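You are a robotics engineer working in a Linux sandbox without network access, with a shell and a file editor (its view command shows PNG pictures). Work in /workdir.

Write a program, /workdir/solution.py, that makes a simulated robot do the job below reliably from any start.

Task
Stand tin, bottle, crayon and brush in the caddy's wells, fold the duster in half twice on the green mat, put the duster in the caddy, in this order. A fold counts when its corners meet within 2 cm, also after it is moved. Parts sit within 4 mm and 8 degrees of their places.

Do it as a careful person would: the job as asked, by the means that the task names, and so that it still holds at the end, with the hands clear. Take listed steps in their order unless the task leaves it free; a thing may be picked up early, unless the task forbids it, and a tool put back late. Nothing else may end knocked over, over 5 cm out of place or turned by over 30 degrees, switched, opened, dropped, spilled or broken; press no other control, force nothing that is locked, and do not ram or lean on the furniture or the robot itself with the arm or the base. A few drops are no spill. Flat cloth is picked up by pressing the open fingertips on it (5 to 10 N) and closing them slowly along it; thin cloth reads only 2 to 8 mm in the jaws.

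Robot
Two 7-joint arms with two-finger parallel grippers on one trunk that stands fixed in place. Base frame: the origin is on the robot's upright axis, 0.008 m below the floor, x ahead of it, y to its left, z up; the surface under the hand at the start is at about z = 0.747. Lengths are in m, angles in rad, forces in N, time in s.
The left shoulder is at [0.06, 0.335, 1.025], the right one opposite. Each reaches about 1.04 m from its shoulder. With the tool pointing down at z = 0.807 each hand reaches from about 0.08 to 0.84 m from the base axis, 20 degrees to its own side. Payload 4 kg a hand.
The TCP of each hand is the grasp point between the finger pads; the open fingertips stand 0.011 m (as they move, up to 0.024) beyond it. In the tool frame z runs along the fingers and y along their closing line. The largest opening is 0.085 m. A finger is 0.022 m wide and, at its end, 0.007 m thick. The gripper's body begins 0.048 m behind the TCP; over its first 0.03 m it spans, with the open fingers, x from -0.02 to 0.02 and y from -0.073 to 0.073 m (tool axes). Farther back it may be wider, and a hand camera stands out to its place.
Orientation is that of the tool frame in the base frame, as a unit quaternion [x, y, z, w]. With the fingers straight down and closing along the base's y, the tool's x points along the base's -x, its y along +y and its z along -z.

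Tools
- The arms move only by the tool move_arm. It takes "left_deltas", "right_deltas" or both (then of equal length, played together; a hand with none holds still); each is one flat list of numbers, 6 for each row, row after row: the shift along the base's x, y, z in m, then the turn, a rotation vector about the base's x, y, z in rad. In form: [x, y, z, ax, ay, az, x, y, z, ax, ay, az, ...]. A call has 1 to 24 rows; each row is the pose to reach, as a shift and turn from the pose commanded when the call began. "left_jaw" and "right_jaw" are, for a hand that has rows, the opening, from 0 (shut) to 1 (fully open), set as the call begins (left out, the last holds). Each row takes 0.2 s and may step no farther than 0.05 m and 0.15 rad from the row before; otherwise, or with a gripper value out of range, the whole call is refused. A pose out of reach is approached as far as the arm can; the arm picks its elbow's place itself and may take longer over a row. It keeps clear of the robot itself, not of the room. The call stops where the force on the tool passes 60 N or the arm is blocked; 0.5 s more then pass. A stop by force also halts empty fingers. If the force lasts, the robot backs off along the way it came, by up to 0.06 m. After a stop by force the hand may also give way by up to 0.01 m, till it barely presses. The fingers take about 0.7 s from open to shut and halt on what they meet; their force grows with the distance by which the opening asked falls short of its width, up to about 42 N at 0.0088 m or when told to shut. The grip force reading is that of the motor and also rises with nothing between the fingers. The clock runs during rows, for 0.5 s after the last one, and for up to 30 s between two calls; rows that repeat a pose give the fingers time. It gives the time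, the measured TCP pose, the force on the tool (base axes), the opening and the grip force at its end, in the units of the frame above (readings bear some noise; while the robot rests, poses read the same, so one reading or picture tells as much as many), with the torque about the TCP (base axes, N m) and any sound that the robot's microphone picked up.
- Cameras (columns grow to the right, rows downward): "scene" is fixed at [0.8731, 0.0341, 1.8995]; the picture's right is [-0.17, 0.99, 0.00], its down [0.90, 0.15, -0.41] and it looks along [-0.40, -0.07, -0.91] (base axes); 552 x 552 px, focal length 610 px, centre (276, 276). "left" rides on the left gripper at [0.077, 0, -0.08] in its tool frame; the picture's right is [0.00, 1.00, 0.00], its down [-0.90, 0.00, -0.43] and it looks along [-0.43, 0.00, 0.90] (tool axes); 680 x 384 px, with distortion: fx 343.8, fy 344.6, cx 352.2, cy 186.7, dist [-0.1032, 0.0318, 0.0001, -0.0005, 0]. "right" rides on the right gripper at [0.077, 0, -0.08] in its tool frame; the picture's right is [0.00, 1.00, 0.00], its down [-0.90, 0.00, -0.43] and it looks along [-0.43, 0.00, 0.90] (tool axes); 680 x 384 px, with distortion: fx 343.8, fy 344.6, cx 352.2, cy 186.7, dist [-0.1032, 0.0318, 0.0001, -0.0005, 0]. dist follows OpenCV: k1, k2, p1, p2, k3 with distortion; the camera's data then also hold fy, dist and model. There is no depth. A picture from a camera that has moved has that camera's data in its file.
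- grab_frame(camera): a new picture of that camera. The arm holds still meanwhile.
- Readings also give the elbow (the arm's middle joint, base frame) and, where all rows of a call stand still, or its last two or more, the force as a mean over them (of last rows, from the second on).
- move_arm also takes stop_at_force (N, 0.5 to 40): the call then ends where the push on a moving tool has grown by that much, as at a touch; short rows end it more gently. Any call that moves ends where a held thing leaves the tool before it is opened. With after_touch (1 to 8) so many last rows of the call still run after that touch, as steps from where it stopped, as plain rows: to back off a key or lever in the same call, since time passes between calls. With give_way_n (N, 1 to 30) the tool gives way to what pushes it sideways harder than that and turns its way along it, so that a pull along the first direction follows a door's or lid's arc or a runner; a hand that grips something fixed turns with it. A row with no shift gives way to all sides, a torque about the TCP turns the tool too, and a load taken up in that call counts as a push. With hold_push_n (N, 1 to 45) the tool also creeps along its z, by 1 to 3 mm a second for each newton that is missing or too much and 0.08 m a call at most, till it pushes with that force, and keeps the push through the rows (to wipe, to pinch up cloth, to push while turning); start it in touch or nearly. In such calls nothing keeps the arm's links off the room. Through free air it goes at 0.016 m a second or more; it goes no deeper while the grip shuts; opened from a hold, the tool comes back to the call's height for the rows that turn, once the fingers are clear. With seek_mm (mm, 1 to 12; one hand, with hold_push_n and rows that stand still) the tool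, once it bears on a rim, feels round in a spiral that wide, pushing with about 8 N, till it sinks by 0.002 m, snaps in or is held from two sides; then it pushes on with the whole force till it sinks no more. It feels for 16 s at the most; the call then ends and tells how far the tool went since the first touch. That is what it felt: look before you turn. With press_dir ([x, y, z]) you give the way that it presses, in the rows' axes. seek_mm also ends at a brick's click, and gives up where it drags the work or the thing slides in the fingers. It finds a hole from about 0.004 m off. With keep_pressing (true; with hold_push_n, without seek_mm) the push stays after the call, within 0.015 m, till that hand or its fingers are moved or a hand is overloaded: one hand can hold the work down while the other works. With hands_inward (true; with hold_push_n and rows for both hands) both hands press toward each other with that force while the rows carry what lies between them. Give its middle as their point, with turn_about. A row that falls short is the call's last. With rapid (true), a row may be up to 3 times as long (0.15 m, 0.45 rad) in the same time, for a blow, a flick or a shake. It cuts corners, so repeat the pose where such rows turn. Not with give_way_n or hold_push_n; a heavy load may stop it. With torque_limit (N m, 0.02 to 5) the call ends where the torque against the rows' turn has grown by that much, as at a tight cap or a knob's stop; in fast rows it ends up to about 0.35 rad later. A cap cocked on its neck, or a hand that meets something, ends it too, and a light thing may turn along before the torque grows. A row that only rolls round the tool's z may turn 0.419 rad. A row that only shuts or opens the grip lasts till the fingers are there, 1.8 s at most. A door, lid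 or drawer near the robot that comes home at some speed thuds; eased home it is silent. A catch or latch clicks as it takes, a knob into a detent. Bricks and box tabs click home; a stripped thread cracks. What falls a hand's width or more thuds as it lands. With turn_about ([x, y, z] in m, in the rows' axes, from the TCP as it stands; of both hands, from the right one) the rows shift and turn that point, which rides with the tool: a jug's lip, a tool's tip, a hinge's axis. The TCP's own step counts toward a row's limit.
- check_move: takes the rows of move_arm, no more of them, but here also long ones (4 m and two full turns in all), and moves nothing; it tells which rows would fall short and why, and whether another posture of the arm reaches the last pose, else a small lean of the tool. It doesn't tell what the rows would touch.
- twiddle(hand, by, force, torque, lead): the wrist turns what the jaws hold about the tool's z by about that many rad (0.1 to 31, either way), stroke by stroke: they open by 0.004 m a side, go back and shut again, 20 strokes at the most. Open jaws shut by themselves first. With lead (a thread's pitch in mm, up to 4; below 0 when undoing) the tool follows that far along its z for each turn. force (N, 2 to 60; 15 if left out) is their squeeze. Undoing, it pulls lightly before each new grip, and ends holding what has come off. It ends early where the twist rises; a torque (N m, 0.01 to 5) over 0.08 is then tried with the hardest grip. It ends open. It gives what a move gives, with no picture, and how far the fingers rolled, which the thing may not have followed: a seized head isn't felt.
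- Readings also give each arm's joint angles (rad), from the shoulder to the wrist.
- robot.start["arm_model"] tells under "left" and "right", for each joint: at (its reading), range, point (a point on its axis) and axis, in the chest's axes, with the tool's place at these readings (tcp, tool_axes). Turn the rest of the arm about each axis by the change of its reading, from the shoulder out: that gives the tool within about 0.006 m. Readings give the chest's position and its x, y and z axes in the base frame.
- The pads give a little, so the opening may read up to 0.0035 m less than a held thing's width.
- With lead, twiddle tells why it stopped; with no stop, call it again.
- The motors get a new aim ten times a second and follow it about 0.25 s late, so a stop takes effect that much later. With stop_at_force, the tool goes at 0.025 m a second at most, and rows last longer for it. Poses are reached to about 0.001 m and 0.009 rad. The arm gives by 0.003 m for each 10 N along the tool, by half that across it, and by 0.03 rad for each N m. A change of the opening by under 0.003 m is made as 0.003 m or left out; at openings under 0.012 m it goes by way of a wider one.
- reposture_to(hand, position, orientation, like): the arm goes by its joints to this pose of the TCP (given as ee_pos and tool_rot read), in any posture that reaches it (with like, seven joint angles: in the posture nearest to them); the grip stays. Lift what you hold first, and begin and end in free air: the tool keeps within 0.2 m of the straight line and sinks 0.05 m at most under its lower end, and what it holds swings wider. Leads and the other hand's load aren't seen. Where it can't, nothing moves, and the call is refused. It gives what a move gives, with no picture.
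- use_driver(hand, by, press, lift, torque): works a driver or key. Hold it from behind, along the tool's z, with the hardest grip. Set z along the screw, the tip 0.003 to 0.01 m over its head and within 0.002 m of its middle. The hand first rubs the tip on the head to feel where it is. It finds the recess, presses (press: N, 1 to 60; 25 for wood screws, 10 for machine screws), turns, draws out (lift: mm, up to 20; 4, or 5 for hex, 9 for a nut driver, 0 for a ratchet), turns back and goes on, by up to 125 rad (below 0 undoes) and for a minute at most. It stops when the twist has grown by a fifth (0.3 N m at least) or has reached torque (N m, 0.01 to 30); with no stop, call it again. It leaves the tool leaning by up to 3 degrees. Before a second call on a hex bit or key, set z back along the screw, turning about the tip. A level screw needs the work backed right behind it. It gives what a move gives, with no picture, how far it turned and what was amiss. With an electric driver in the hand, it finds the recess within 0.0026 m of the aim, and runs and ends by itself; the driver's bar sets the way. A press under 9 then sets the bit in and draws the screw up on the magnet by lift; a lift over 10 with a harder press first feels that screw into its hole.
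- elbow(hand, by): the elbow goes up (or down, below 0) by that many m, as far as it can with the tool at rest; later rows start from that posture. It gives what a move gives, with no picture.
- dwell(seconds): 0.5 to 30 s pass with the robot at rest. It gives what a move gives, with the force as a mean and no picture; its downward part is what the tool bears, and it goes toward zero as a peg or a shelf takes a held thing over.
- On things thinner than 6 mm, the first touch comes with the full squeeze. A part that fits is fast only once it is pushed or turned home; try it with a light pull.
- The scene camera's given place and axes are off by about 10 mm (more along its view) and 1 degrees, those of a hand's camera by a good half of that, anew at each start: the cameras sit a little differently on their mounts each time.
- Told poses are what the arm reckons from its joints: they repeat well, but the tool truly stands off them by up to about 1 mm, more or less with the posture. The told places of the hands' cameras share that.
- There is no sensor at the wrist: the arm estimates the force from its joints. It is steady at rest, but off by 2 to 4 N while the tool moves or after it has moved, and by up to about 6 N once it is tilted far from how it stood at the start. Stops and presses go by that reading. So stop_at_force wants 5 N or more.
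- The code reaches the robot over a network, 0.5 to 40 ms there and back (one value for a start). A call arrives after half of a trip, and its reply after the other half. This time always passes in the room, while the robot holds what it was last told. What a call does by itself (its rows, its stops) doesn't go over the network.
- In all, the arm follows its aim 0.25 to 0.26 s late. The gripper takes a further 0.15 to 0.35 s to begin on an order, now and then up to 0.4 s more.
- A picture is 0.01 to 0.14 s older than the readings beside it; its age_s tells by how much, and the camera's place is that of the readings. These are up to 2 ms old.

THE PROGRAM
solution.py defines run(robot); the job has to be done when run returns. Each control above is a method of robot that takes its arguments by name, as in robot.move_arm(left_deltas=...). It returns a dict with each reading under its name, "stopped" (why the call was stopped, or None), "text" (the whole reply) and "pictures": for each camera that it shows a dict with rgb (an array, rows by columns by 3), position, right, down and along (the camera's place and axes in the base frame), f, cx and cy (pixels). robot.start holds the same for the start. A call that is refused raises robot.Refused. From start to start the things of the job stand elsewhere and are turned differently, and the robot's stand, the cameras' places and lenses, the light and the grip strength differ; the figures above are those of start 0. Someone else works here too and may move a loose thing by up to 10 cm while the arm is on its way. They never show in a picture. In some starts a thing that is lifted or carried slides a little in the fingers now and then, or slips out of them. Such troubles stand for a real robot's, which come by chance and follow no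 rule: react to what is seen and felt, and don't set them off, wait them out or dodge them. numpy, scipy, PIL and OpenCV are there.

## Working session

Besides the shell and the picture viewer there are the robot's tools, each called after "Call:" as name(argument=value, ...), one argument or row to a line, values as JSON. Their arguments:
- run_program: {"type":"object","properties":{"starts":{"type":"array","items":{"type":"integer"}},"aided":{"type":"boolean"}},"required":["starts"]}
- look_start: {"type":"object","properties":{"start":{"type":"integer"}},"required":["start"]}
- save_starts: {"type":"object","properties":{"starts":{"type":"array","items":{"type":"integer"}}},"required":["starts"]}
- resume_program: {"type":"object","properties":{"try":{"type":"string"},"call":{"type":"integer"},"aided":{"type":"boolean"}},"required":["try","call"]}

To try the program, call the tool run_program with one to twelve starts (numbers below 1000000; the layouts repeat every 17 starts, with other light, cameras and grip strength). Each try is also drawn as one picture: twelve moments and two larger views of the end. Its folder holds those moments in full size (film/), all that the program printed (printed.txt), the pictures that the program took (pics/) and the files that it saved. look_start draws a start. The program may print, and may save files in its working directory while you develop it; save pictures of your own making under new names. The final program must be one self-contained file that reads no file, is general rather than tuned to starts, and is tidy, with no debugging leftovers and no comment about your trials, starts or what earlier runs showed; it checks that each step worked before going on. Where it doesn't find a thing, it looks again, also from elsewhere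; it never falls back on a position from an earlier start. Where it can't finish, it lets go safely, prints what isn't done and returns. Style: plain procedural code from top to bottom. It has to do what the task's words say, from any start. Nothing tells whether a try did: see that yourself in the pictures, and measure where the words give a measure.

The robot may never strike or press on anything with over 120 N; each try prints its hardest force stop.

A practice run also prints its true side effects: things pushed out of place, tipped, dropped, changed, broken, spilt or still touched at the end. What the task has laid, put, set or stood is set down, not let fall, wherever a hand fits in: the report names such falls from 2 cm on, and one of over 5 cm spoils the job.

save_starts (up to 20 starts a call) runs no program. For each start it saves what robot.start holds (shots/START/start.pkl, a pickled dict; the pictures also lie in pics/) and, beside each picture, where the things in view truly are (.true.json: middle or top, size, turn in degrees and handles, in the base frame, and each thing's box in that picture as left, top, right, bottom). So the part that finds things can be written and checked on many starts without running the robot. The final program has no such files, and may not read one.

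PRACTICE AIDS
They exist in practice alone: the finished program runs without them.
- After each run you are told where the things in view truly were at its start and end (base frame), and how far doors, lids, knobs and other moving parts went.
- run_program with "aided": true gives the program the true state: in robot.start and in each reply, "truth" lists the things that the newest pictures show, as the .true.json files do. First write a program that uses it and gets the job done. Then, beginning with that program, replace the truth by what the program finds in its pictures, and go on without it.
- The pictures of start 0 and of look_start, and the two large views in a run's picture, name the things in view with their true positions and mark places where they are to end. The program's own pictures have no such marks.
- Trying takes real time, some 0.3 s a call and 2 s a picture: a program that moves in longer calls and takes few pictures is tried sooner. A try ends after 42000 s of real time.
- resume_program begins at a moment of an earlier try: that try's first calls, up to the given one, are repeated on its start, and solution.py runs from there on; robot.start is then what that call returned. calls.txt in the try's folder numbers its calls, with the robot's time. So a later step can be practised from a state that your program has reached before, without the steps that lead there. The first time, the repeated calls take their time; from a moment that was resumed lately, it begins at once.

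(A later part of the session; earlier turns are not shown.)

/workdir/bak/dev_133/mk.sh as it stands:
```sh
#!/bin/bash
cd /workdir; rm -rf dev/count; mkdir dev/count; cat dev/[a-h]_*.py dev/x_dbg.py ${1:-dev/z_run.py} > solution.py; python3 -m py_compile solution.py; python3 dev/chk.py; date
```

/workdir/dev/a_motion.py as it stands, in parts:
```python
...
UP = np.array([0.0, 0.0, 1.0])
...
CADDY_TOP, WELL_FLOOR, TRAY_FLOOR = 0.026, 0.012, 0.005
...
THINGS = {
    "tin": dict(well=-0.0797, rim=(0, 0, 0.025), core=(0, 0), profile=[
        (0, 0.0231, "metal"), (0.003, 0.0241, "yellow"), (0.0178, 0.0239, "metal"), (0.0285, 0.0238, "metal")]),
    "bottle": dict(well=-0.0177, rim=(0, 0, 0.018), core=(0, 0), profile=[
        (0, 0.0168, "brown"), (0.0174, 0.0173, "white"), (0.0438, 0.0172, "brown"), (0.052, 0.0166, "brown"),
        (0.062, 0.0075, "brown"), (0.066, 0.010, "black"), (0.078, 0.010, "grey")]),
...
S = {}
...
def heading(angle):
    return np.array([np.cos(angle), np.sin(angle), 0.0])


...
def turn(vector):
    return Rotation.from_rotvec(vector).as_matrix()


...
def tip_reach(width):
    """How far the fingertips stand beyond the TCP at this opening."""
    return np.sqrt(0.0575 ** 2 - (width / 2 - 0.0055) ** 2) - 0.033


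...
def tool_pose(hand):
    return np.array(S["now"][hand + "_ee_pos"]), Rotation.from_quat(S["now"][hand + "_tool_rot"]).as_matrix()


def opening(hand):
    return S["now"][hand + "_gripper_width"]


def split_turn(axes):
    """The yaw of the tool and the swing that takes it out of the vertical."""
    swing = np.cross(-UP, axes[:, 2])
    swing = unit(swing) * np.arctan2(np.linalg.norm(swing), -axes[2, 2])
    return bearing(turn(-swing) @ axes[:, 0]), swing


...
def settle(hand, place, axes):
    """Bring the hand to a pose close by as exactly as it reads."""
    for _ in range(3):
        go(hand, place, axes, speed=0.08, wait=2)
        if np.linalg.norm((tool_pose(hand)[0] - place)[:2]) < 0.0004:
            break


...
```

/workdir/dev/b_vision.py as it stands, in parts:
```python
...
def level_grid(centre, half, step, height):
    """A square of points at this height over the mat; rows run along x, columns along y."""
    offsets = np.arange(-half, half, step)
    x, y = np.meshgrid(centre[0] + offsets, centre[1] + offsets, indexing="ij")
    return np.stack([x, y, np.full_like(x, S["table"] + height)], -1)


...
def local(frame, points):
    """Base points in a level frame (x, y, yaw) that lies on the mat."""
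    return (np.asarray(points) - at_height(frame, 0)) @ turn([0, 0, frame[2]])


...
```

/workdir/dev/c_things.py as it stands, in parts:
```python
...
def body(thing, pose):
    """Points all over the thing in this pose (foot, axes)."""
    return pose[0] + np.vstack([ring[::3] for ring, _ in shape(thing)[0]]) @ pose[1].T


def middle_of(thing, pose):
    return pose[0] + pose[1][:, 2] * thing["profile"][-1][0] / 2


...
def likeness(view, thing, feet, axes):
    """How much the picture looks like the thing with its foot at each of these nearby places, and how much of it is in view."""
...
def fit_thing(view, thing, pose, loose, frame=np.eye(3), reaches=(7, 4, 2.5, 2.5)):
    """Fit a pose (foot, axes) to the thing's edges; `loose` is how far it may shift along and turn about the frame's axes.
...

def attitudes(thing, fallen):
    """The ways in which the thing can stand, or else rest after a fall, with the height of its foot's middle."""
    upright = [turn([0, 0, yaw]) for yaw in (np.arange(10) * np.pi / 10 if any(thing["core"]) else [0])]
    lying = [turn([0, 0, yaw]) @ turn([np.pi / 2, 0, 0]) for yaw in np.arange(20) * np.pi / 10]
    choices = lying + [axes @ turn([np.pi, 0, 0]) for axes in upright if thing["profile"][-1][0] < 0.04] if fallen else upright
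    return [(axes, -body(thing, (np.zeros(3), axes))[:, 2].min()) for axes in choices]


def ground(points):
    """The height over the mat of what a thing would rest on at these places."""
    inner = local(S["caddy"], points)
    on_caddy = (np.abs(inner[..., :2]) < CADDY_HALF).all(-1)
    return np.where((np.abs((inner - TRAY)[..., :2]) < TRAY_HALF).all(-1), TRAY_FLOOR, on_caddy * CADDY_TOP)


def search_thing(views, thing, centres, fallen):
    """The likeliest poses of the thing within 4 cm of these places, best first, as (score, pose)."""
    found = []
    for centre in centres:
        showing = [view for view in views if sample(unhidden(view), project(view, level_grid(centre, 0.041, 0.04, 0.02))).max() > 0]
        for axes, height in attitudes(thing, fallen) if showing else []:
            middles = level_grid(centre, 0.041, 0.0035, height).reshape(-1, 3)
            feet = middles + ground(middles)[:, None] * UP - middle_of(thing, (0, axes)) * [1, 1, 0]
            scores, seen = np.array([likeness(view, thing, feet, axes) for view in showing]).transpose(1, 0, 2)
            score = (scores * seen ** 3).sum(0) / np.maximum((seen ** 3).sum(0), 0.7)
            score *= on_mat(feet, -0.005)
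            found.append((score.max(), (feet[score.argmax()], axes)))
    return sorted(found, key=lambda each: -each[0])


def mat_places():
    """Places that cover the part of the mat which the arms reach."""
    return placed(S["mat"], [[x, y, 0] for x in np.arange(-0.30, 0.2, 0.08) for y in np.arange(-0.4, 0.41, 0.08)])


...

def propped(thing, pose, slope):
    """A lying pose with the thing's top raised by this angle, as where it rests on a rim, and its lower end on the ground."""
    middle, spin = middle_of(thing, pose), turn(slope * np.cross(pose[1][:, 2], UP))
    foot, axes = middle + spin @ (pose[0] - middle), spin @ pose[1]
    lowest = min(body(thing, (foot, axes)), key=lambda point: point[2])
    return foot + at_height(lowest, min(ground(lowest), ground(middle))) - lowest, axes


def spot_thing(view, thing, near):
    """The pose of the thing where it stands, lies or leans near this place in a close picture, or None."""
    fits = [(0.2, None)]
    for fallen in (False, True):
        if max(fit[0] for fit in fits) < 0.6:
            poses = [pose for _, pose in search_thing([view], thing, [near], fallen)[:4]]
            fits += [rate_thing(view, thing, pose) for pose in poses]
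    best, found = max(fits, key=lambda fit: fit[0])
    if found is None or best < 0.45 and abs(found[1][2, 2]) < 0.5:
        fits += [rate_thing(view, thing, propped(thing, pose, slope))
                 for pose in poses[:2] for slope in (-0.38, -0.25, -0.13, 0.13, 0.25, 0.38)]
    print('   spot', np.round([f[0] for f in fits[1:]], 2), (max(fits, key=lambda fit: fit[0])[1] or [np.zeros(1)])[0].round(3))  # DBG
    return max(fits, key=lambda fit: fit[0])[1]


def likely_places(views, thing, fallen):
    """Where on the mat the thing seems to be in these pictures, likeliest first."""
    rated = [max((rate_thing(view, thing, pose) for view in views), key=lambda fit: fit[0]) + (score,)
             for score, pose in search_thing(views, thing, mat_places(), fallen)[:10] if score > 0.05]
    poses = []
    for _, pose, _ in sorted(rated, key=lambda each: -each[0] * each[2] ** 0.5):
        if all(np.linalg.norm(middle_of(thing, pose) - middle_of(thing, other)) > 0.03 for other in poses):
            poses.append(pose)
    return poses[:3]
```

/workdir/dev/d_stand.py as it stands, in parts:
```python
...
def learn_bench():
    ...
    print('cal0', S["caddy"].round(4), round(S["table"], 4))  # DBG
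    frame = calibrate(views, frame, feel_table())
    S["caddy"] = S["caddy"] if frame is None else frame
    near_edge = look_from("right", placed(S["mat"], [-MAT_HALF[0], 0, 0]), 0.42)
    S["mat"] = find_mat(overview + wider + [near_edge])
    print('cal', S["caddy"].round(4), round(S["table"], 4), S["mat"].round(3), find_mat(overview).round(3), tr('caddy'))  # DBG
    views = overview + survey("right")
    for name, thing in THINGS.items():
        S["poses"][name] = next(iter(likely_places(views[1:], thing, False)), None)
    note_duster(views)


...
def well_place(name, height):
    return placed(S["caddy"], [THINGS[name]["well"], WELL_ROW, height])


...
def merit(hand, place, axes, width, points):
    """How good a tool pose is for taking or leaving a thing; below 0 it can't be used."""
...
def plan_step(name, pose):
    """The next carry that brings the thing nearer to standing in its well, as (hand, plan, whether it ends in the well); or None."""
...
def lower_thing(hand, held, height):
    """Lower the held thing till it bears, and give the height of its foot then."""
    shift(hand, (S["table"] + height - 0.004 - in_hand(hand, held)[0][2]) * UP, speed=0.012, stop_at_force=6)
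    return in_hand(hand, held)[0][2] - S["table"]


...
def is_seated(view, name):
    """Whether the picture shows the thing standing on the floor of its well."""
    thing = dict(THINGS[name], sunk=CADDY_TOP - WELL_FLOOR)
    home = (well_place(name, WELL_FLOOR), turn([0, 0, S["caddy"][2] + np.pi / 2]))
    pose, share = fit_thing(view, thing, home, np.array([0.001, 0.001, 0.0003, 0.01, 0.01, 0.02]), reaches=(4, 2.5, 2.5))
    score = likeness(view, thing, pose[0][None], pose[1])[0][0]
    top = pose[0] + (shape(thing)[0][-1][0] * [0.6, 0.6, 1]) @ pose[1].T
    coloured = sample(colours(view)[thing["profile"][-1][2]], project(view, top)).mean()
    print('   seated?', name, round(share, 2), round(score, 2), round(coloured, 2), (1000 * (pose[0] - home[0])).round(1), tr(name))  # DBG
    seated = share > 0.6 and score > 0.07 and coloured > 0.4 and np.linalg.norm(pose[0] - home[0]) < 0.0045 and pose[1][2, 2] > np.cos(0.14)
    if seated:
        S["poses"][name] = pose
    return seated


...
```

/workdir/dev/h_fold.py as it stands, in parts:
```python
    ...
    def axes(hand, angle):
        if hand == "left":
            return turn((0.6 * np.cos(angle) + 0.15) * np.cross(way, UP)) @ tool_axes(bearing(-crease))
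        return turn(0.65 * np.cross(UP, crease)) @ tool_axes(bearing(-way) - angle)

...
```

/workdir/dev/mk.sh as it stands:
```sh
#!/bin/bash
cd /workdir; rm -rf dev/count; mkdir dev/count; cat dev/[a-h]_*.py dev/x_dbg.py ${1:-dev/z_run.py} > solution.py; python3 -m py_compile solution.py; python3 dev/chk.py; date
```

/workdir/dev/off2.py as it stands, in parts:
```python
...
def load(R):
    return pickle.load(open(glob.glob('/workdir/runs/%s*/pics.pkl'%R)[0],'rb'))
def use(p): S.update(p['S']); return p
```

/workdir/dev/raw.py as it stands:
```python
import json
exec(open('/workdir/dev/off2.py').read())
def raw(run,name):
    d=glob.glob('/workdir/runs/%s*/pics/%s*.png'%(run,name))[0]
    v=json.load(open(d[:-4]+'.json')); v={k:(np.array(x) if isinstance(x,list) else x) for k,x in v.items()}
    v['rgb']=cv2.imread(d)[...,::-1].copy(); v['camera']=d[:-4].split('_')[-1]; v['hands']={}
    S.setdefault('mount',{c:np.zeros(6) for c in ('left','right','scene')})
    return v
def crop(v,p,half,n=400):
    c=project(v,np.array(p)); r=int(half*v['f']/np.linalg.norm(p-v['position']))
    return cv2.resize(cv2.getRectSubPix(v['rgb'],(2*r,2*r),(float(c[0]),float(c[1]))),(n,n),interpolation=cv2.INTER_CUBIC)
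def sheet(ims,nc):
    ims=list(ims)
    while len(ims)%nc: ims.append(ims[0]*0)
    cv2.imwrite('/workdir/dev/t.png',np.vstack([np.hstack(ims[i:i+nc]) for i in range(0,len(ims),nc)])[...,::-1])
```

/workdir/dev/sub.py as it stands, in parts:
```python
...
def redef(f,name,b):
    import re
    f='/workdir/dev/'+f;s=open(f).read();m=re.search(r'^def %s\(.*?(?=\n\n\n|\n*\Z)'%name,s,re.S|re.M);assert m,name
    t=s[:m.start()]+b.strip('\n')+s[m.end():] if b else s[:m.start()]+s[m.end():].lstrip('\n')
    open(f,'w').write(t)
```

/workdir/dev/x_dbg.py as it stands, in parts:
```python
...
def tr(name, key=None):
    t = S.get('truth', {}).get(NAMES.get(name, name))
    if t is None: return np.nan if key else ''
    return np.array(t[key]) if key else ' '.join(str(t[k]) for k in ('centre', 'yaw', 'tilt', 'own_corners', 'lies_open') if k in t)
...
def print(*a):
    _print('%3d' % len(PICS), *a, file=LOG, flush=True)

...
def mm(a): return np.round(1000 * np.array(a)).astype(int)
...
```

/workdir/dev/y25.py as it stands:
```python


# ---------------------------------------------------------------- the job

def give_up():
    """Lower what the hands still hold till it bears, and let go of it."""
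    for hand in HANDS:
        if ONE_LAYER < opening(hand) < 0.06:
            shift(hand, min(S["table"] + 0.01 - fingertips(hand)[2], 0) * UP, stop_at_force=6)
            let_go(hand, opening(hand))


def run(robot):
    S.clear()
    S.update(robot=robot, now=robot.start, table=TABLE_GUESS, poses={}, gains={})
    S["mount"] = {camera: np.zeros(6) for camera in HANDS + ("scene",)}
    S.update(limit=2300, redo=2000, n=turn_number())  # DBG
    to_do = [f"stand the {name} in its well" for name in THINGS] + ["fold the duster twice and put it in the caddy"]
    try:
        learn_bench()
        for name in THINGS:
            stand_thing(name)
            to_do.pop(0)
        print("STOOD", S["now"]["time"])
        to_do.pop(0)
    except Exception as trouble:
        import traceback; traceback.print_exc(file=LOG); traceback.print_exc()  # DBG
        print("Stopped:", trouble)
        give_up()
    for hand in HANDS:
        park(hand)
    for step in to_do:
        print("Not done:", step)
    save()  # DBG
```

```bash
cd /workdir && cat > /tmp/s.py <<'E'
import glob,re,numpy as np
D={}
for f in glob.glob('runs/1[0-9][0-9]_*/log.txt'):
    for l in open(f):
        m=re.match(r'\s*(\d+)\s+seated\? (\w+) ([\d.]+) ([\d.]+) ([\d.]+) \[([^\]]*)\] ?(.*)',l)
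        if m: D.setdefault(m[2],[]).append((float(m[3]),float(m[4]),float(m[5]),f.split('/')[1],m[1],m[6],m[7]))
for k,v in D.items():
    ok=[x for x in v if x[0]>0.6 and x[1]>0.07 and x[2]>0.4]
    a=np.array([x[:3] for x in ok]); print(k,len(ok),'of',len(v),[np.percentile(a[:,j],[0,2,5,25,50]).round(2).tolist() for j in range(3)])
    for x in sorted(ok,key=lambda x:x[0]*x[2])[:4]: print('    ',x)
E
python3 /tmp/s.py; cat > /tmp/v.py <<'E'
exec(open('/workdir/dev/raw.py').read())
P=load('144_start263')
sheet([crop(use(P[i]),np.array([0.653,-0.318,0.766]),0.06) for i in (41,42,43)],3)
E
python3 /tmp/v.py; sed -n 90,175p dev/d_stand.py | cut -c1-200
```

```text
tin 141 of 187 [[0.79, 0.79, 0.81, 0.89, 0.93], [0.73, 0.74, 0.75, 0.78, 0.82], [1.0, 1.0, 1.0, 1.0, 1.0]]
     (0.79, 0.84, 1.0, '130_start211', '19', '0.4 0.4 0.2', '[0.709, -0.418, 0.763] -136.0 0')
     (0.79, 0.89, 1.0, '127_start186', '18', '-0.1  0.1  0.2', '[0.56, -0.113, 0.775] 144.0 0')
     (0.79, 0.84, 1.0, '125_start174', '18', ' 0.1 -0.  -0.1', '[0.635, -0.297, 0.768] 179.0 0')
     (0.79, 0.86, 1.0, '144_start262', '24', '0.2 0.3 0.1', '[0.709, -0.418, 0.763] -172.0 0')
bottle 141 of 149 [[0.89, 0.91, 0.92, 0.94, 0.96], [0.1, 0.18, 0.22, 0.42, 0.51], [1.0, 1.0, 1.0, 1.0, 1.0]]
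     (0.89, 0.42, 1.0, '110_start145', '89', '-0.1  0.2 -0.4', '[0.762, -0.215, 0.791] -9.0 0')
     (0.9, 0.48, 1.0, '110_start145', '24', ' 0.2  0.2 -0.3', '[0.762, -0.215, 0.791] -9.0 0')
     (0.9, 0.27, 1.0, '105_start122', '86', '-0.3  0.2 -0.4', '[0.688, -0.235, 0.793] 111.0 0')
     (0.91, 0.4, 1.0, '130_start211', '25', ' 0.5  0.5 -0.2', '[0.688, -0.476, 0.788] 116.0 0')
crayon 139 of 151 [[0.85, 0.88, 0.91, 0.94, 0.95], [0.11, 0.13, 0.16, 0.25, 0.37], [1.0, 1.0, 1.0, 1.0, 1.0]]
     (0.85, 0.36, 1.0, '127_start185', '31', '-0.5  0.  -0. ', '[0.643, -0.454, 0.777] 27.0 0')
     (0.85, 0.45, 1.0, '105_start127', '30', ' 0.3 -1.7  0.1', '[0.651, -0.265, 0.781] -44.0 0')
     (0.86, 0.15, 1.0, '105_start122', '30', '-0.5  0.9 -0.1', '[0.686, -0.286, 0.786] 140.0 0')
     (0.88, 0.3, 1.0, '110_start145', '90', '-0.6  1.  -0. ', '[0.768, -0.266, 0.785] 68.0 0')
brush 138 of 152 [[0.63, 0.89, 0.91, 0.96, 1.0], [0.33, 0.82, 0.9, 0.96, 0.98], [0.54, 0.99, 1.0, 1.0, 1.0]]
     (0.63, 0.33, 0.57, '144_start263', '44', ' 0.1 -1.   0.1', '[0.653, -0.318, 0.766] -179.0 40')
     (0.98, 0.59, 0.54, '125_start177', '36', ' 0.4  0.7 -0.2', '[0.65, -0.577, 0.773] 160.0 0')
     (0.89, 0.97, 1.0, '125_start171', '86', '-0.  -0.3 -0.2', '[0.657, -0.33, 0.761] 8.0 0')
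     (0.89, 0.99, 1.0, '113_start154', '45', '-0.4  0.6 -0.1', '[0.705, -0.373, 0.767] 6.0 0')

def well_place(name, height):
    return placed(S["caddy"], [THINGS[name]["well"], WELL_ROW, height])


def obstacles(name):
    """Points on the other things, the caddy and the duster."""
    points = [body(THINGS[other], pose) for other, pose in S["poses"].items() if other != name and pose is not None]
    caddy = [outline(*(CADDY_HALF - inset), 0, z, 0.008)[0] for inset, z in ((0, 0.01), (0, CADDY_TOP - 0.002), (0.006, CADDY_TOP - 0.002))]
    caddy += [[[x, y, CADDY_TOP - 0.002] for x in np.linspace(-0.11, 0.11, 23) for y in (0.078, 0.1, 0.125)]]
    return np.vstack(points + [placed(S["caddy"], np.vstack(caddy)), S["heap"]])


def clearance(place, axes, width, points):
    """How far the gripper and its camera stay from these points."""
    tip, inner = tip_reach(width), width / 2
    own = (points - place) @ axes
    own[:, 1] = np.abs(own[:, 1])
    boxes = np.array([[[-0.011, inner - 0.008, tip - 0.016], [0.011, inner + 0.010, tip]],
                      [[-0.012, inner - 0.008, tip - 0.036], [0.012, inner + 0.018, tip - 0.016]],
                      [[-0.02, 0.0, -0.08], [0.02, max(inner + 0.034, 0.062), tip - 0.05]],
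                      [[-0.02, inner, tip - 0.05], [0.02, inner + 0.034, tip - 0.036]],
                      [[-0.047, 0.0, -0.3], [0.047, 0.064, -0.07]],
                      [[0.04, 0.0, -0.18], [0.11, 0.04, -0.068]]])[:, :, None]
    return np.linalg.norm(np.maximum(np.maximum(boxes[:, 0] - own, own - boxes[:, 1]), 0), axis=-1).min()


def grips(thing, pose, lean):
    """The tool poses with this lean that hold the thing by two opposite sides, as (place, axes, width)."""
    top, radius = thing["profile"][-1][0], max(row[1] for row in thing["profile"])
    upright = abs(pose[1][2, 2]) > 0.7
    if any(thing["core"]):
        yaws = bearing(pose[1][:, 0]) + np.pi / 2 * np.array([0, 1, 2, 3] if upright else [1, 3])
    else:
        yaws = np.arange(24) * np.pi / 12 if upright else bearing(pose[1][:, 2]) + np.array([0, np.pi])
    for yaw in yaws:
        axes = tool_axes(yaw, lean)
        width = 2 * (radius + np.abs(axes[:, 1] @ pose[1])[:2] @ thing["core"])
        dip = 0.011 * abs(np.sin(lean))
        if top > 0.04:
            spot, beyond = pose[0] + 0.039 * pose[1][:, 2], 0.010
        else:
            spot, beyond = pose[0] + (0.0205 + dip * upright) * pose[1][:, 2], 0.0045
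        lowest = body(thing, pose)[:, 2].min() + 0.0015
        spot[2] += max(0, lowest - (spot[2] - beyond * np.cos(lean) - dip))
        yield spot + (beyond - tip_reach(width)) * axes[:, 2], axes, width


def merit(hand, place, axes, width, points):
    """How good a tool pose is for taking or leaving a thing; below 0 it can't be used."""
    if not (in_reach(hand, place, axes) and in_reach(hand, place + 0.09 * UP, axes)):
        return -1.0
    room = min(clearance(place - back * axes[:, 2], axes, width, points) for back in (0, 0.02, 0.05))
    twist = abs(arm_angles(hand, place, axes)[3])
    return 1 + min(room, 0.012) / 0.004 - 0.03 * twist ** 2 - 0.6 * (twist > 2.4)


def plan_carry(hand, name, pose, goal, tip, yaws):
    """The best way to take the thing and leave its lowest middle at the goal, tipped by `tip` and turned to one of `yaws`.

    Gives (merit, tool pose that takes it, width, tool pose that leaves it), or None."""
    thing, points, best = THINGS[name], obstacles(name), None
    for lean in ((0, 0.15, 0.3, 0.45, 0.6) if tip == 0 else (-0.4, -0.55)):
        for place, axes, width in grips(thing, pose, lean):
            taking = merit(hand, place, axes, width + 0.02, points) - abs(lean)
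            tipped = turn(tip * axes[:, 1])
            up = (tipped @ pose[1])[2]
            righted = up[2] >= pose[1][2, 2] + 0.9 and abs(up[0]) * thing["core"][0] < 0.01
            if taking < 0 or best and taking + 4 < best[0] or tip and not righted:
                continue
            for yaw in yaws:
                spin = turn([0, 0, yaw - bearing((tipped @ pose[1])[:, 0])]) @ tipped
                hanging = (body(thing, pose) - place) @ spin.T
                end = goal - np.r_[(spin @ (middle_of(thing, pose) - place))[:2], hanging[:, 2].min()]
                leaving = merit(hand, end, spin @ axes, width + 0.012, points[points[:, 2] > goal[2] + 0.014])
                if leaving > 0 and (best is None or taking + leaving > best[0]):
                    best = (taking + leaving, (place, axes), width, (end, spin @ axes))
    return best


def free_places(name, near):
    """Places on the mat in both hands' reach with room round them, the nearest first."""
    places = level_grid([0.48, 0.0], 0.2, 0.04, 0).reshape(-1, 3)
    places = places[on_mat(places, 0.06) & (ground(places) == 0)]
    room = np.linalg.norm((places[:, None] - obstacles(name))[..., :2], axis=-1).min(1)
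    return places[np.argsort(0.1 * np.linalg.norm(places - near, axis=1) - np.minimum(room, 0.10))]
```

View /workdir/dev/t.png

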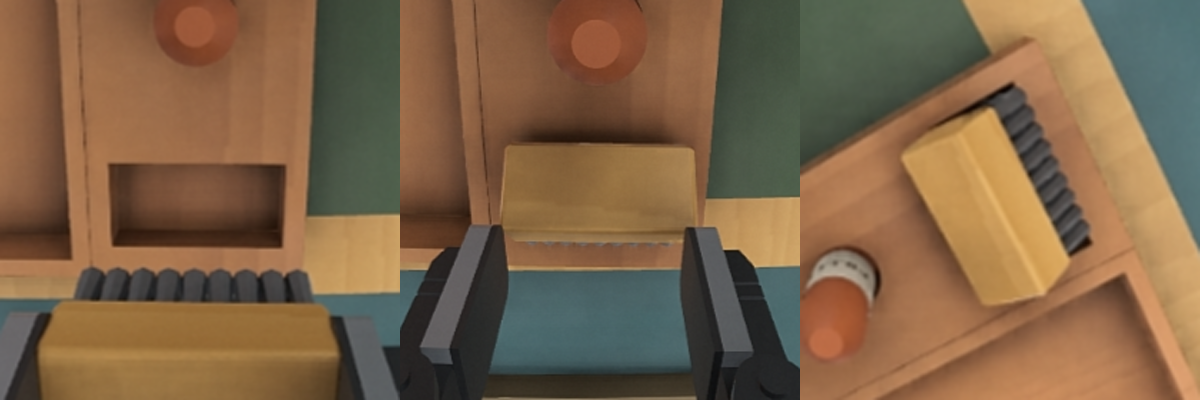

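```bash
cd /workdir && mkdir -p bak/dev_144 && cp dev/[a-h]_*.py dev/z_run.py bak/dev_144/ && cat > /tmp/p.py <<'E'
import sys; sys.path.insert(0,'/workdir/dev'); from sub import *
sub('d_stand.py','seated = share > 0.6 and score > 0.07 and coloured > 0.4 and np.linalg','seated = share + 0.4 * coloured > 1.12 and score > 0.07 and np.linalg')
redef('c_things.py','attitudes','''def attitudes(thing, how):
    """The axes that the thing can have "standing", "fallen" or "leaning" over a rim, each with the height of its foot's middle."""
    oblong = any(thing["core"])
    choices = [turn([0, 0, yaw]) for yaw in (np.arange(10) * np.pi / 10 if oblong else [0])]
    if how == "fallen":
        upturned = [axes @ turn([np.pi, 0, 0]) for axes in choices if thing["profile"][-1][0] < 0.04]
        choices = [turn([0, 0, yaw]) @ turn([np.pi / 2, 0, 0]) for yaw in np.arange(20) * np.pi / 10] + upturned
    elif how == "leaning":
        hinges = [heading(angle) for angle in np.linspace(0, 2 * np.pi, 4 if oblong else 12, endpoint=False)]
        choices = [axes @ turn(tilt * hinge) for axes in choices for hinge in hinges for tilt in (0.3, 0.6, 0.9)]
    return [(axes, -body(thing, (np.zeros(3), axes))[:, 2].min() - 0.008 * (how == "leaning")) for axes in choices]
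''')
sub('c_things.py','def search_thing(views, thing, centres, fallen):','def search_thing(views, thing, centres, how):')
sub('c_things.py','in attitudes(thing, fallen) if','in attitudes(thing, how) if')
sub('c_things.py','''def propped(''','''def rate_leaning(view, thing, pose):
    """As rate_thing, for a thing whose height and tilt are only roughly known."""
    for _ in range(2):
        pose, share = fit_thing(view, thing, pose, np.array([0.01, 0.01, 0.006, 0.2, 0.2, 0.3]))
    return 0.75 * share ** 3 * likeness(view, thing, pose[0][None], pose[1])[0][0] ** 0.5, pose


def propped(''')
sub('c_things.py','''    for fallen in (False, True):
        if max(fit[0] for fit in fits) < 0.6:
            poses = [pose for _, pose in search_thing([view], thing, [near], fallen)[:4]]''','''    for how in ("standing", "fallen"):
        if max(fit[0] for fit in fits) < 0.6:
            poses = [pose for _, pose in search_thing([view], thing, [near], how)[:4]]''')
sub('c_things.py','''    print('   spot',''','''    if best < 0.45 and ground(level_grid(near, 0.041, 0.02, 0)).any():
        fits += [rate_leaning(view, thing, pose) for _, pose in search_thing([view], thing, [near], "leaning")[:8]]
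    print('   spot',''')
sub('c_things.py',"[0].round(3))  # DBG","[0].round(3), tilt_of(max(fits, key=lambda fit: fit[0])[1], thing))  # DBG")
sub('c_things.py','def likely_places(views, thing, fallen):','def likely_places(views, thing, how):')
sub('c_things.py','mat_places(), fallen)','mat_places(), how)')
sub('d_stand.py','likely_places(views[1:], thing, False)','likely_places(views[1:], thing, "standing")')
sub('d_stand.py','''        for fallen in (False, True):
            for guess in likely_places(views, thing, fallen):''','''        for how in ("standing", "fallen"):
            for guess in likely_places(views, thing, how):''')
sub('d_stand.py','''        yield spot + (beyond - tip_reach(width)) * axes[:, 2], axes, width''','''        if abs(axes[:, 1] @ pose[1][:, 2]) < 0.16:
            yield spot + (beyond - tip_reach(width)) * axes[:, 2], axes, width''')
sub('d_stand.py','''            tipped = turn(tip * axes[:, 1])
''','''            righting = np.arctan2(np.cross(pose[1][:, 2], UP) @ axes[:, 1], pose[1][2, 2]) * (pose[1][2, 2] > 0.7)
            tipped = turn((tip or righting) * axes[:, 1])
''')
sub('d_stand.py','''    Gives (merit, tool pose that takes it''','''    One that only leans is set upright. Gives (merit, tool pose that takes it''')
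E
python3 /tmp/p.py; cat >> dev/x_dbg.py <<'E'
def tilt_of(pose, thing):
    name = [n for n in THINGS if THINGS[n] is thing][0]
    if pose is None: return 'NONE true %s' % tr(name)
    return 'err %s tilt %.0f true %s' % (mm(middle_of(thing, pose) - np.nan_to_num(tr(name, 'centre'))), np.degrees(np.arccos(np.clip(pose[1][2, 2], -1, 1))), tr(name, 'tilt'))
E
cat > /tmp/v.py <<'E'
exec(open('/workdir/dev/raw.py').read())
import time
P=load('144_start263'); th=THINGS['brush']; c=np.array([0.653,-0.318,0.766])
for i in (43,42):
    v=use(P[i]); t=time.time(); pose=spot_thing(v,th,c+[0.005,-0.01,0]); print(time.time()-t, is_seated(v,'brush'))
    print(np.round([rate_leaning(v,th,p)[0] for _,p in search_thing([v],th,[c],'leaning')[:8]],2))
    if pose:
        print((middle_of(th,pose)-c)*1000,np.degrees(np.arccos(pose[1][2,2])))
        h,(m,g,w,e),tw=plan_step('brush',pose); print(h,m,w,tw,split_turn(g[1]),split_turn(e[1]))
E
python3 /tmp/v.py
```

```text
1.9192633628845215 False
[0.33 0.51 0.42 0.51 0.04 0.08 0.21 0.08]
[ 0.7731 -1.3955  0.4732] 40.72747484102734
right 7.901455386795069 0.05045859557714045 True (-1.5484455055880795, array([ 0., -0.,  0.])) (-1.5217235296424902, array([ 0.7094,  0.0348, -0.    ]))
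2.238079786300659 False
[0.42 0.32 0.42 0.01 0.02 0.26 0.02 0.  ]
[-0.2706 -0.6142 -0.6363] 40.38185029505523
right 7.900046738557031 0.05017399385536247 True (-1.5574379057224705, array([ 0., -0.,  0.])) (-1.5593967169870064, array([ 0.7047,  0.008 , -0.    ]))
```

```bash
cd /workdir && cat > /tmp/p.py <<'E'
import sys; sys.path.insert(0,'/workdir/dev'); from sub import *
sub('d_stand.py','''            taking = merit(hand, place, axes, width + 0.02, points) - abs(lean)
            righting = np.arctan2(np.cross(pose[1][:, 2], UP) @ axes[:, 1], pose[1][2, 2]) * (pose[1][2, 2] > 0.7)
''','''            righting = np.arctan2(np.cross(pose[1][:, 2], UP) @ axes[:, 1], pose[1][2, 2]) * (pose[1][2, 2] > 0.7)
            taking = merit(hand, place, axes, width + 0.02, points) - max(abs(lean), abs(lean + righting))
''')
E
python3 /tmp/p.py; cp dev/y25.py dev/y26.py; cat >> dev/y26.py <<'E'


_insert = insert_thing
DONE = set()
def insert_thing(hand, name, held, width, first_sight):
    if S['now']['time'] > 900: raise RuntimeError('limit')
    if name in DONE or abs(opening(hand) - width) > 0.004: return _insert(hand, name, held, width, first_sight)
    DONE.add(name)
    rng = np.random.default_rng(int(S['now']['time'] * 1000) + int(abs(S['caddy'][0]) * 1e6))
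    off = rng.uniform(0.003, {'tin': .016, 'bottle': .008, 'crayon': .005, 'brush': .011}[name]) * heading(rng.uniform(0, 6.28))
    axes = tool_pose(hand)[1]
    settle(hand, well_place(name, CADDY_TOP + 0.003) + off - axes @ held[0], axes)
    lower_thing(hand, held, CADDY_TOP)
    print('ASKEW', name, mm(local([0, 0, S['caddy'][2]], off)))
    return True
E
dev/mk.sh dev/y26.py
```

```text
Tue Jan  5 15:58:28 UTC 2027
```

Call:
run_program(
  starts=[260,261,264,266,267,269],
  aided=true,
)

```text
start 260: the program ran to its end; ended at 361 s after 204 calls; force stops 0; side effects: none; picture: runs/145_start260/film.png
truly, at the start (base frame, m): caddy middle [0.691, -0.337, 0.754], turned -108.0 degrees; wax tin middle [0.711, -0.089, 0.756], turned 138.0 degrees; oil bottle middle [0.523, -0.134, 0.781], turned 33.0 degrees; filler crayon middle [0.466, -0.216, 0.774], turned 11.0 degrees; buffing brush middle [0.465, -0.054, 0.758], turned -159.0 degrees; duster middle [0.574, 0.148, 0.759], its own corners [[0.695, 0.167, 0.745], [0.602, 0.155, 0.742], [0.468, 0.046, 0.742], [0.599, 0.199, 0.742]], 25% lying open; green mat top [0.73, -0.123, 0.741], turned 88.0 degrees; caddy top [0.659, -0.327, 0.746], turned 72.0 degrees; scrap tray middle [0.535, 0.375, 0.752], turned -92.0 degrees; cherry insert middle [0.518, 0.519, 0.778], turned -92.0 degrees; cherry insert middle [0.568, 0.517, 0.778], turned -92.0 degrees
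truly, at the end (base frame, m): caddy middle [0.691, -0.337, 0.754], turned -108.0 degrees; wax tin middle [0.827, -0.286, 0.777], turned 157.0 degrees; oil bottle middle [0.806, -0.355, 0.793], turned -103.0 degrees; filler crayon middle [0.79, -0.405, 0.786], turned 118.0 degrees; buffing brush middle [0.771, -0.457, 0.776], turned 162.0 degrees; duster middle [0.574, 0.148, 0.759], its own corners [[0.695, 0.167, 0.745], [0.602, 0.155, 0.742], [0.468, 0.046, 0.742], [0.599, 0.199, 0.742]], 25% lying open; green mat top [0.73, -0.123, 0.741], turned 88.0 degrees; caddy top [0.659, -0.327, 0.746], turned 72.0 degrees; long divider middle [0.518, -0.685, 0.757], turned -92.0 degrees; scrap tray middle [0.535, 0.375, 0.752], turned -92.0 degrees

start 261: the program ran to its end; ended at 464 s after 275 calls; force stops 0; side effects: none; picture: runs/145_start261/film.png
truly, at the start (base frame, m): caddy middle [0.56, -0.394, 0.757], turned -94.0 degrees; wax tin middle [0.687, -0.182, 0.758], turned 175.0 degrees; oil bottle middle [0.567, -0.223, 0.783], turned -139.0 degrees; filler crayon middle [0.671, -0.087, 0.777], turned -92.0 degrees; buffing brush middle [0.472, -0.118, 0.76], turned -67.0 degrees; duster middle [0.602, 0.101, 0.765], its own corners [[0.708, 0.139, 0.747], [0.63, 0.099, 0.744], [0.484, 0.029, 0.744], [0.631, 0.167, 0.744]], 24% lying open; green mat top [0.725, -0.088, 0.744], turned 87.0 degrees; caddy top [0.527, -0.392, 0.749], turned 86.0 degrees; drawer pull middle [0.436, -0.62, 0.765], turned -93.0 degrees; scrap tray middle [0.532, 0.412, 0.755], turned -93.0 degrees; short divider middle [0.637, -0.599, 0.759], turned -93.0 degrees; long divider middle [0.51, -0.649, 0.759], turned -93.0 degrees; short divider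 middle [0.635, -0.641, 0.759], turned -93.0 degrees
truly, at the end (base frame, m): caddy middle [0.56, -0.394, 0.757], turned -94.0 degrees; wax tin middle [0.681, -0.316, 0.778], turned 172.0 degrees; oil bottle middle [0.675, -0.383, 0.795], turned 51.0 degrees; filler crayon middle [0.672, -0.436, 0.789], turned 69.0 degrees; buffing brush middle [0.668, -0.491, 0.772], turned 176.0 degrees; duster middle [0.602, 0.101, 0.765], its own corners [[0.708, 0.139, 0.747], [0.63, 0.099, 0.744], [0.484, 0.029, 0.744], [0.631, 0.167, 0.744]], 24% lying open; green mat top [0.725, -0.088, 0.744], turned 87.0 degrees; caddy top [0.527, -0.392, 0.749], turned 86.0 degrees; drawer pull middle [0.436, -0.62, 0.765], turned -93.0 degrees; drawer pull middle [0.433, -0.68, 0.765], turned -93.0 degrees; cherry insert middle [0.515, 0.555, 0.781], turned -93.0 degrees; long divider middle [0.51, -0.649, 0.759], turned -93.0 degrees; scrap tray middle [0.532, 0.412, 0.755], turned -93.0 degrees

start 264: the program ran to its end; ended at 611 s after 308 calls; force stops 0; side effects: none; picture: runs/145_start264/film.png
truly, at the start (base frame, m): caddy middle [0.65, -0.246, 0.751], turned -83.0 degrees; wax tin middle [0.73, 0.034, 0.753], turned 69.0 degrees; oil bottle middle [0.419, -0.089, 0.778], turned -35.0 degrees; filler crayon middle [0.628, -0.037, 0.771], turned 32.0 degrees; buffing brush middle [0.438, 0.008, 0.755], turned 139.0 degrees; duster middle [0.494, 0.223, 0.754], its own corners [[0.59, 0.294, 0.739], [0.486, 0.231, 0.739], [0.417, 0.11, 0.739], [0.555, 0.178, 0.739]], 26% lying open; green mat top [0.693, 0.015, 0.738], turned 104.0 degrees; caddy top [0.618, -0.251, 0.743], turned 97.0 degrees; scrap tray middle [0.362, 0.436, 0.749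], turned -76.0 degrees
truly, at the end (base frame, m): caddy middle [0.648, -0.245, 0.751], turned -82.0 degrees; wax tin middle [0.752, -0.151, 0.765], turned 45.0 degrees; oil bottle middle [0.757, -0.211, 0.79], turned -75.0 degrees; filler crayon middle [0.957, -0.429, 0.747], turned 129.0 degrees; buffing brush middle [0.438, 0.008, 0.755], turned 139.0 degrees; duster middle [0.494, 0.223, 0.754], its own corners [[0.59, 0.294, 0.739], [0.486, 0.231, 0.739], [0.417, 0.11, 0.739], [0.555, 0.178, 0.739]], 26% lying open; green mat top [0.693, 0.015, 0.738], turned 104.0 degrees; caddy top [0.615, -0.25, 0.743], turned 98.0 degrees; cherry insert middle [0.304, 0.568, 0.776], turned -76.0 degrees; cherry insert middle [0.256, 0.556, 0.776], turned -76.0 degrees; cherry insert middle [0.353, 0.581, 0.776], turned -76.0 degrees; cherry insert middle [0.401, 0.593, 0.776], turned -76.0 degrees; shelf unit middle [0.488, 0.608, 0.786], turned -76.0 degrees; scrap tray middle [0.362, 0.436, 0.749], turned -76.0 degrees; wall cabinet carcass middle [0.309, 0.84, 0.845], turned -76.0 degrees; drawer pull middle [0.573, -0.579, 0.759], turned -76.0 degrees
Traceback (most recent call last):
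  File "solution.py", line 2252, in run
    stand_thing(name)
    ~~~~~~~~~~~^^^^^^
  File "solution.py", line 1237, in stand_thing
    pose = S["poses"][name] = locate_thing(name)
                              ~~~~~~~~~~~~^^^^^^
  File "solution.py", line 1053, in locate_thing
    raise RuntimeError(f"the {name} was not found")
RuntimeError: the crayon was not found

start 266: the program ran to its end; ended at 499 s after 254 calls; force stops 0; side effects: none; picture: runs/145_start266/film.png
truly, at the start (base frame, m): caddy middle [0.739, -0.236, 0.756], turned -71.0 degrees; wax tin middle [0.421, 0.064, 0.758], turned 0.0 degrees; oil bottle middle [0.43, -0.052, 0.783], turned 67.0 degrees; filler crayon middle [0.477, -0.167, 0.776], turned 15.0 degrees; buffing brush middle [0.591, -0.015, 0.76], turned 123.0 degrees; duster middle [0.468, 0.251, 0.763], its own corners [[0.587, 0.304, 0.746], [0.49, 0.256, 0.744], [0.387, 0.123, 0.744], [0.452, 0.325, 0.744]], 28% lying open; green mat top [0.702, 0.046, 0.743], turned 99.0 degrees; caddy top [0.708, -0.247, 0.748], turned 109.0 degrees
truly, at the end (base frame, m): caddy middle [0.74, -0.236, 0.756], turned -71.0 degrees; wax tin middle [0.823, -0.122, 0.77], turned -27.0 degrees; oil bottle middle [0.43, -0.052, 0.783], turned 67.0 degrees; filler crayon middle [0.477, -0.167, 0.776], turned 15.0 degrees; buffing brush middle [0.591, -0.015, 0.76], turned 123.0 degrees; duster middle [0.468, 0.251, 0.763], its own corners [[0.587, 0.304, 0.746], [0.49, 0.256, 0.744], [0.387, 0.123, 0.744], [0.452, 0.325, 0.744]], 28% lying open; green mat top [0.702, 0.046, 0.743], turned 99.0 degrees; caddy top [0.708, -0.247, 0.748], turned 109.0 degrees; cherry insert middle [0.316, 0.625, 0.781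], turned -81.0 degrees; cherry insert middle [0.365, 0.633, 0.781], turned -81.0 degrees; cherry insert middle [0.414, 0.641, 0.781], turned -81.0 degrees; cherry insert middle [0.464, 0.649, 0.781], turned -81.0 degrees; scrap tray middle [0.411, 0.495, 0.754], turned -81.0 degrees; shelf unit middle [0.552, 0.655, 0.791], turned -81.0 degrees; long divider middle [0.606, -0.547, 0.759], turned -81.0 degrees; wall cabinet carcass middle [0.395, 0.903, 0.85], turned -81.0 degrees
Traceback (most recent call last):
  File "solution.py", line 2252, in run
    stand_thing(name)
    ~~~~~~~~~~~^^^^^^
  File "solution.py", line 1269, in stand_thing
    raise RuntimeError(f"the {name} would not go into its well")
RuntimeError: the tin would not go into its well

start 267: the program ran to its end; ended at 350 s after 201 calls; force stops 0; side effects: none; picture: runs/145_start267/film.png
truly, at the start (base frame, m): caddy middle [0.495, -0.105, 0.753], turned -176.0 degrees; wax tin middle [0.352, 0.119, 0.754], turned 85.0 degrees; oil bottle middle [0.624, 0.196, 0.779], turned 50.0 degrees; filler crayon middle [0.407, 0.155, 0.773], turned 40.0 degrees; buffing brush middle [0.576, 0.114, 0.756], turned -164.0 degrees; duster middle [0.473, 0.398, 0.761], its own corners [[0.573, 0.458, 0.74], [0.492, 0.406, 0.74], [0.38, 0.27, 0.74], [0.473, 0.454, 0.74]], 27% lying open; green mat top [0.607, 0.163, 0.74], turned 98.0 degrees; caddy top [0.493, -0.072, 0.745], turned 4.0 degrees; short divider middle [0.619, -0.356, 0.755], turned -82.0 degrees; short divider middle [0.625, -0.398, 0.755], turned -82.0 degrees; drawer pull middle [0.425, -0.415, 0.761], turned -82.0 degrees; long divider middle [0.503, -0.429, 0.755], turned -82.0 degrees; drawer side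 middle [0.631, -0.44, 0.768], turned -82.0 degrees; scrap tray middle [0.323, 0.616, 0.751], turned -82.0 degrees; drawer side middle [0.638, -0.485, 0.768], turned -82.0 degrees
truly, at the end (base frame, m): caddy middle [0.496, -0.103, 0.753], turned -176.0 degrees; wax tin middle [0.587, -0.21, 0.773], turned 33.0 degrees; oil bottle middle [0.523, -0.217, 0.791], turned 12.0 degrees; filler crayon middle [0.471, -0.219, 0.785], turned -44.0 degrees; buffing brush middle [0.416, -0.226, 0.775], turned 95.0 degrees; duster middle [0.473, 0.398, 0.761], its own corners [[0.573, 0.458, 0.74], [0.492, 0.406, 0.74], [0.38, 0.27, 0.74], [0.473, 0.454, 0.74]], 27% lying open; green mat top [0.607, 0.163, 0.74], turned 98.0 degrees; caddy top [0.493, -0.07, 0.745], turned 4.0 degrees; scrap tray middle [0.323, 0.616, 0.751], turned -82.0 degrees; drawer pull middle [0.425, -0.415, 0.761], turned -82.0 degrees; shelf unit middle [0.466, 0.773, 0.788], turned -82.0 degrees; long divider middle [0.503, -0.429, 0.755], turned -82.0 degrees

start 269: the program ran to its end; ended at 517 s after 265 calls; force stops 0; side effects: none; picture: runs/145_start269/film.png
truly, at the start (base frame, m): caddy middle [0.692, -0.29, 0.751], turned -11.0 degrees; wax tin middle [0.488, -0.149, 0.752], turned -149.0 degrees; oil bottle middle [0.649, -0.07, 0.777], turned -156.0 degrees; filler crayon middle [0.474, 0.109, 0.771], turned 91.0 degrees; buffing brush middle [0.451, 0.057, 0.754], turned -105.0 degrees; duster middle [0.573, 0.192, 0.757], its own corners [[0.699, 0.209, 0.739], [0.6, 0.187, 0.738], [0.451, 0.108, 0.738], [0.581, 0.237, 0.775]], 19% lying open; green mat top [0.655, 0.008, 0.738], turned 87.0 degrees; caddy top [0.686, -0.322, 0.743],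 turned 169.0 degrees; short divider middle [0.561, -0.503, 0.753], turned -93.0 degrees; short divider middle [0.558, -0.545, 0.753], turned -93.0 degrees; drawer pull middle [0.359, -0.522, 0.758], turned -93.0 degrees; long divider middle [0.433, -0.551, 0.753], turned -93.0 degrees; scrap tray middle [0.468, 0.509, 0.749], turned -93.0 degrees; drawer side middle [0.556, -0.588, 0.766], turned -93.0 degrees
truly, at the end (base frame, m): caddy middle [0.692, -0.29, 0.751], turned -11.0 degrees; wax tin middle [0.635, -0.162, 0.764], turned -69.0 degrees; oil bottle middle [0.697, -0.174, 0.789], turned -83.0 degrees; filler crayon middle [0.922, 0.016, 0.747], turned -132.0 degrees; buffing brush middle [0.451, 0.057, 0.754], turned -105.0 degrees; duster middle [0.573, 0.192, 0.757], its own corners [[0.699, 0.209, 0.739], [0.6, 0.187, 0.738], [0.456, 0.102, 0.738], [0.581, 0.237, 0.775]], 19% lying open; green mat top [0.655, 0.008, 0.738], turned 87.0 degrees; caddy top [0.686, -0.323, 0.743], turned 169.0 degrees; drawer pull middle [0.356, -0.581, 0.758], turned -93.0 degrees; drawer pull middle [0.359, -0.522, 0.758], turned -93.0 degrees; cherry insert middle [0.403, 0.656, 0.775], turned -93.0 degrees; long divider middle [0.433, -0.551, 0.753], turned -93.0 degrees; cherry insert middle [0.453, 0.653, 0.775], turned -93.0 degrees; cherry insert middle [0.503, 0.65, 0.775], turned -93.0 degrees; scrap tray middle [0.468, 0.509, 0.749], turned -93.0 degrees; drawer end middle [0.323, -0.79, 0.766], turned -93.0 degrees
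Traceback (most recent call last):
  File "solution.py", line 2252, in run
    stand_thing(name)
    ~~~~~~~~~~~^^^^^^
  File "solution.py", line 1237, in stand_thing
    pose = S["poses"][name] = locate_thing(name)
                              ~~~~~~~~~~~~^^^^^^
  File "solution.py", line 1053, in locate_thing
    raise RuntimeError(f"the {name} was not found")
RuntimeError: the crayon was not found
```

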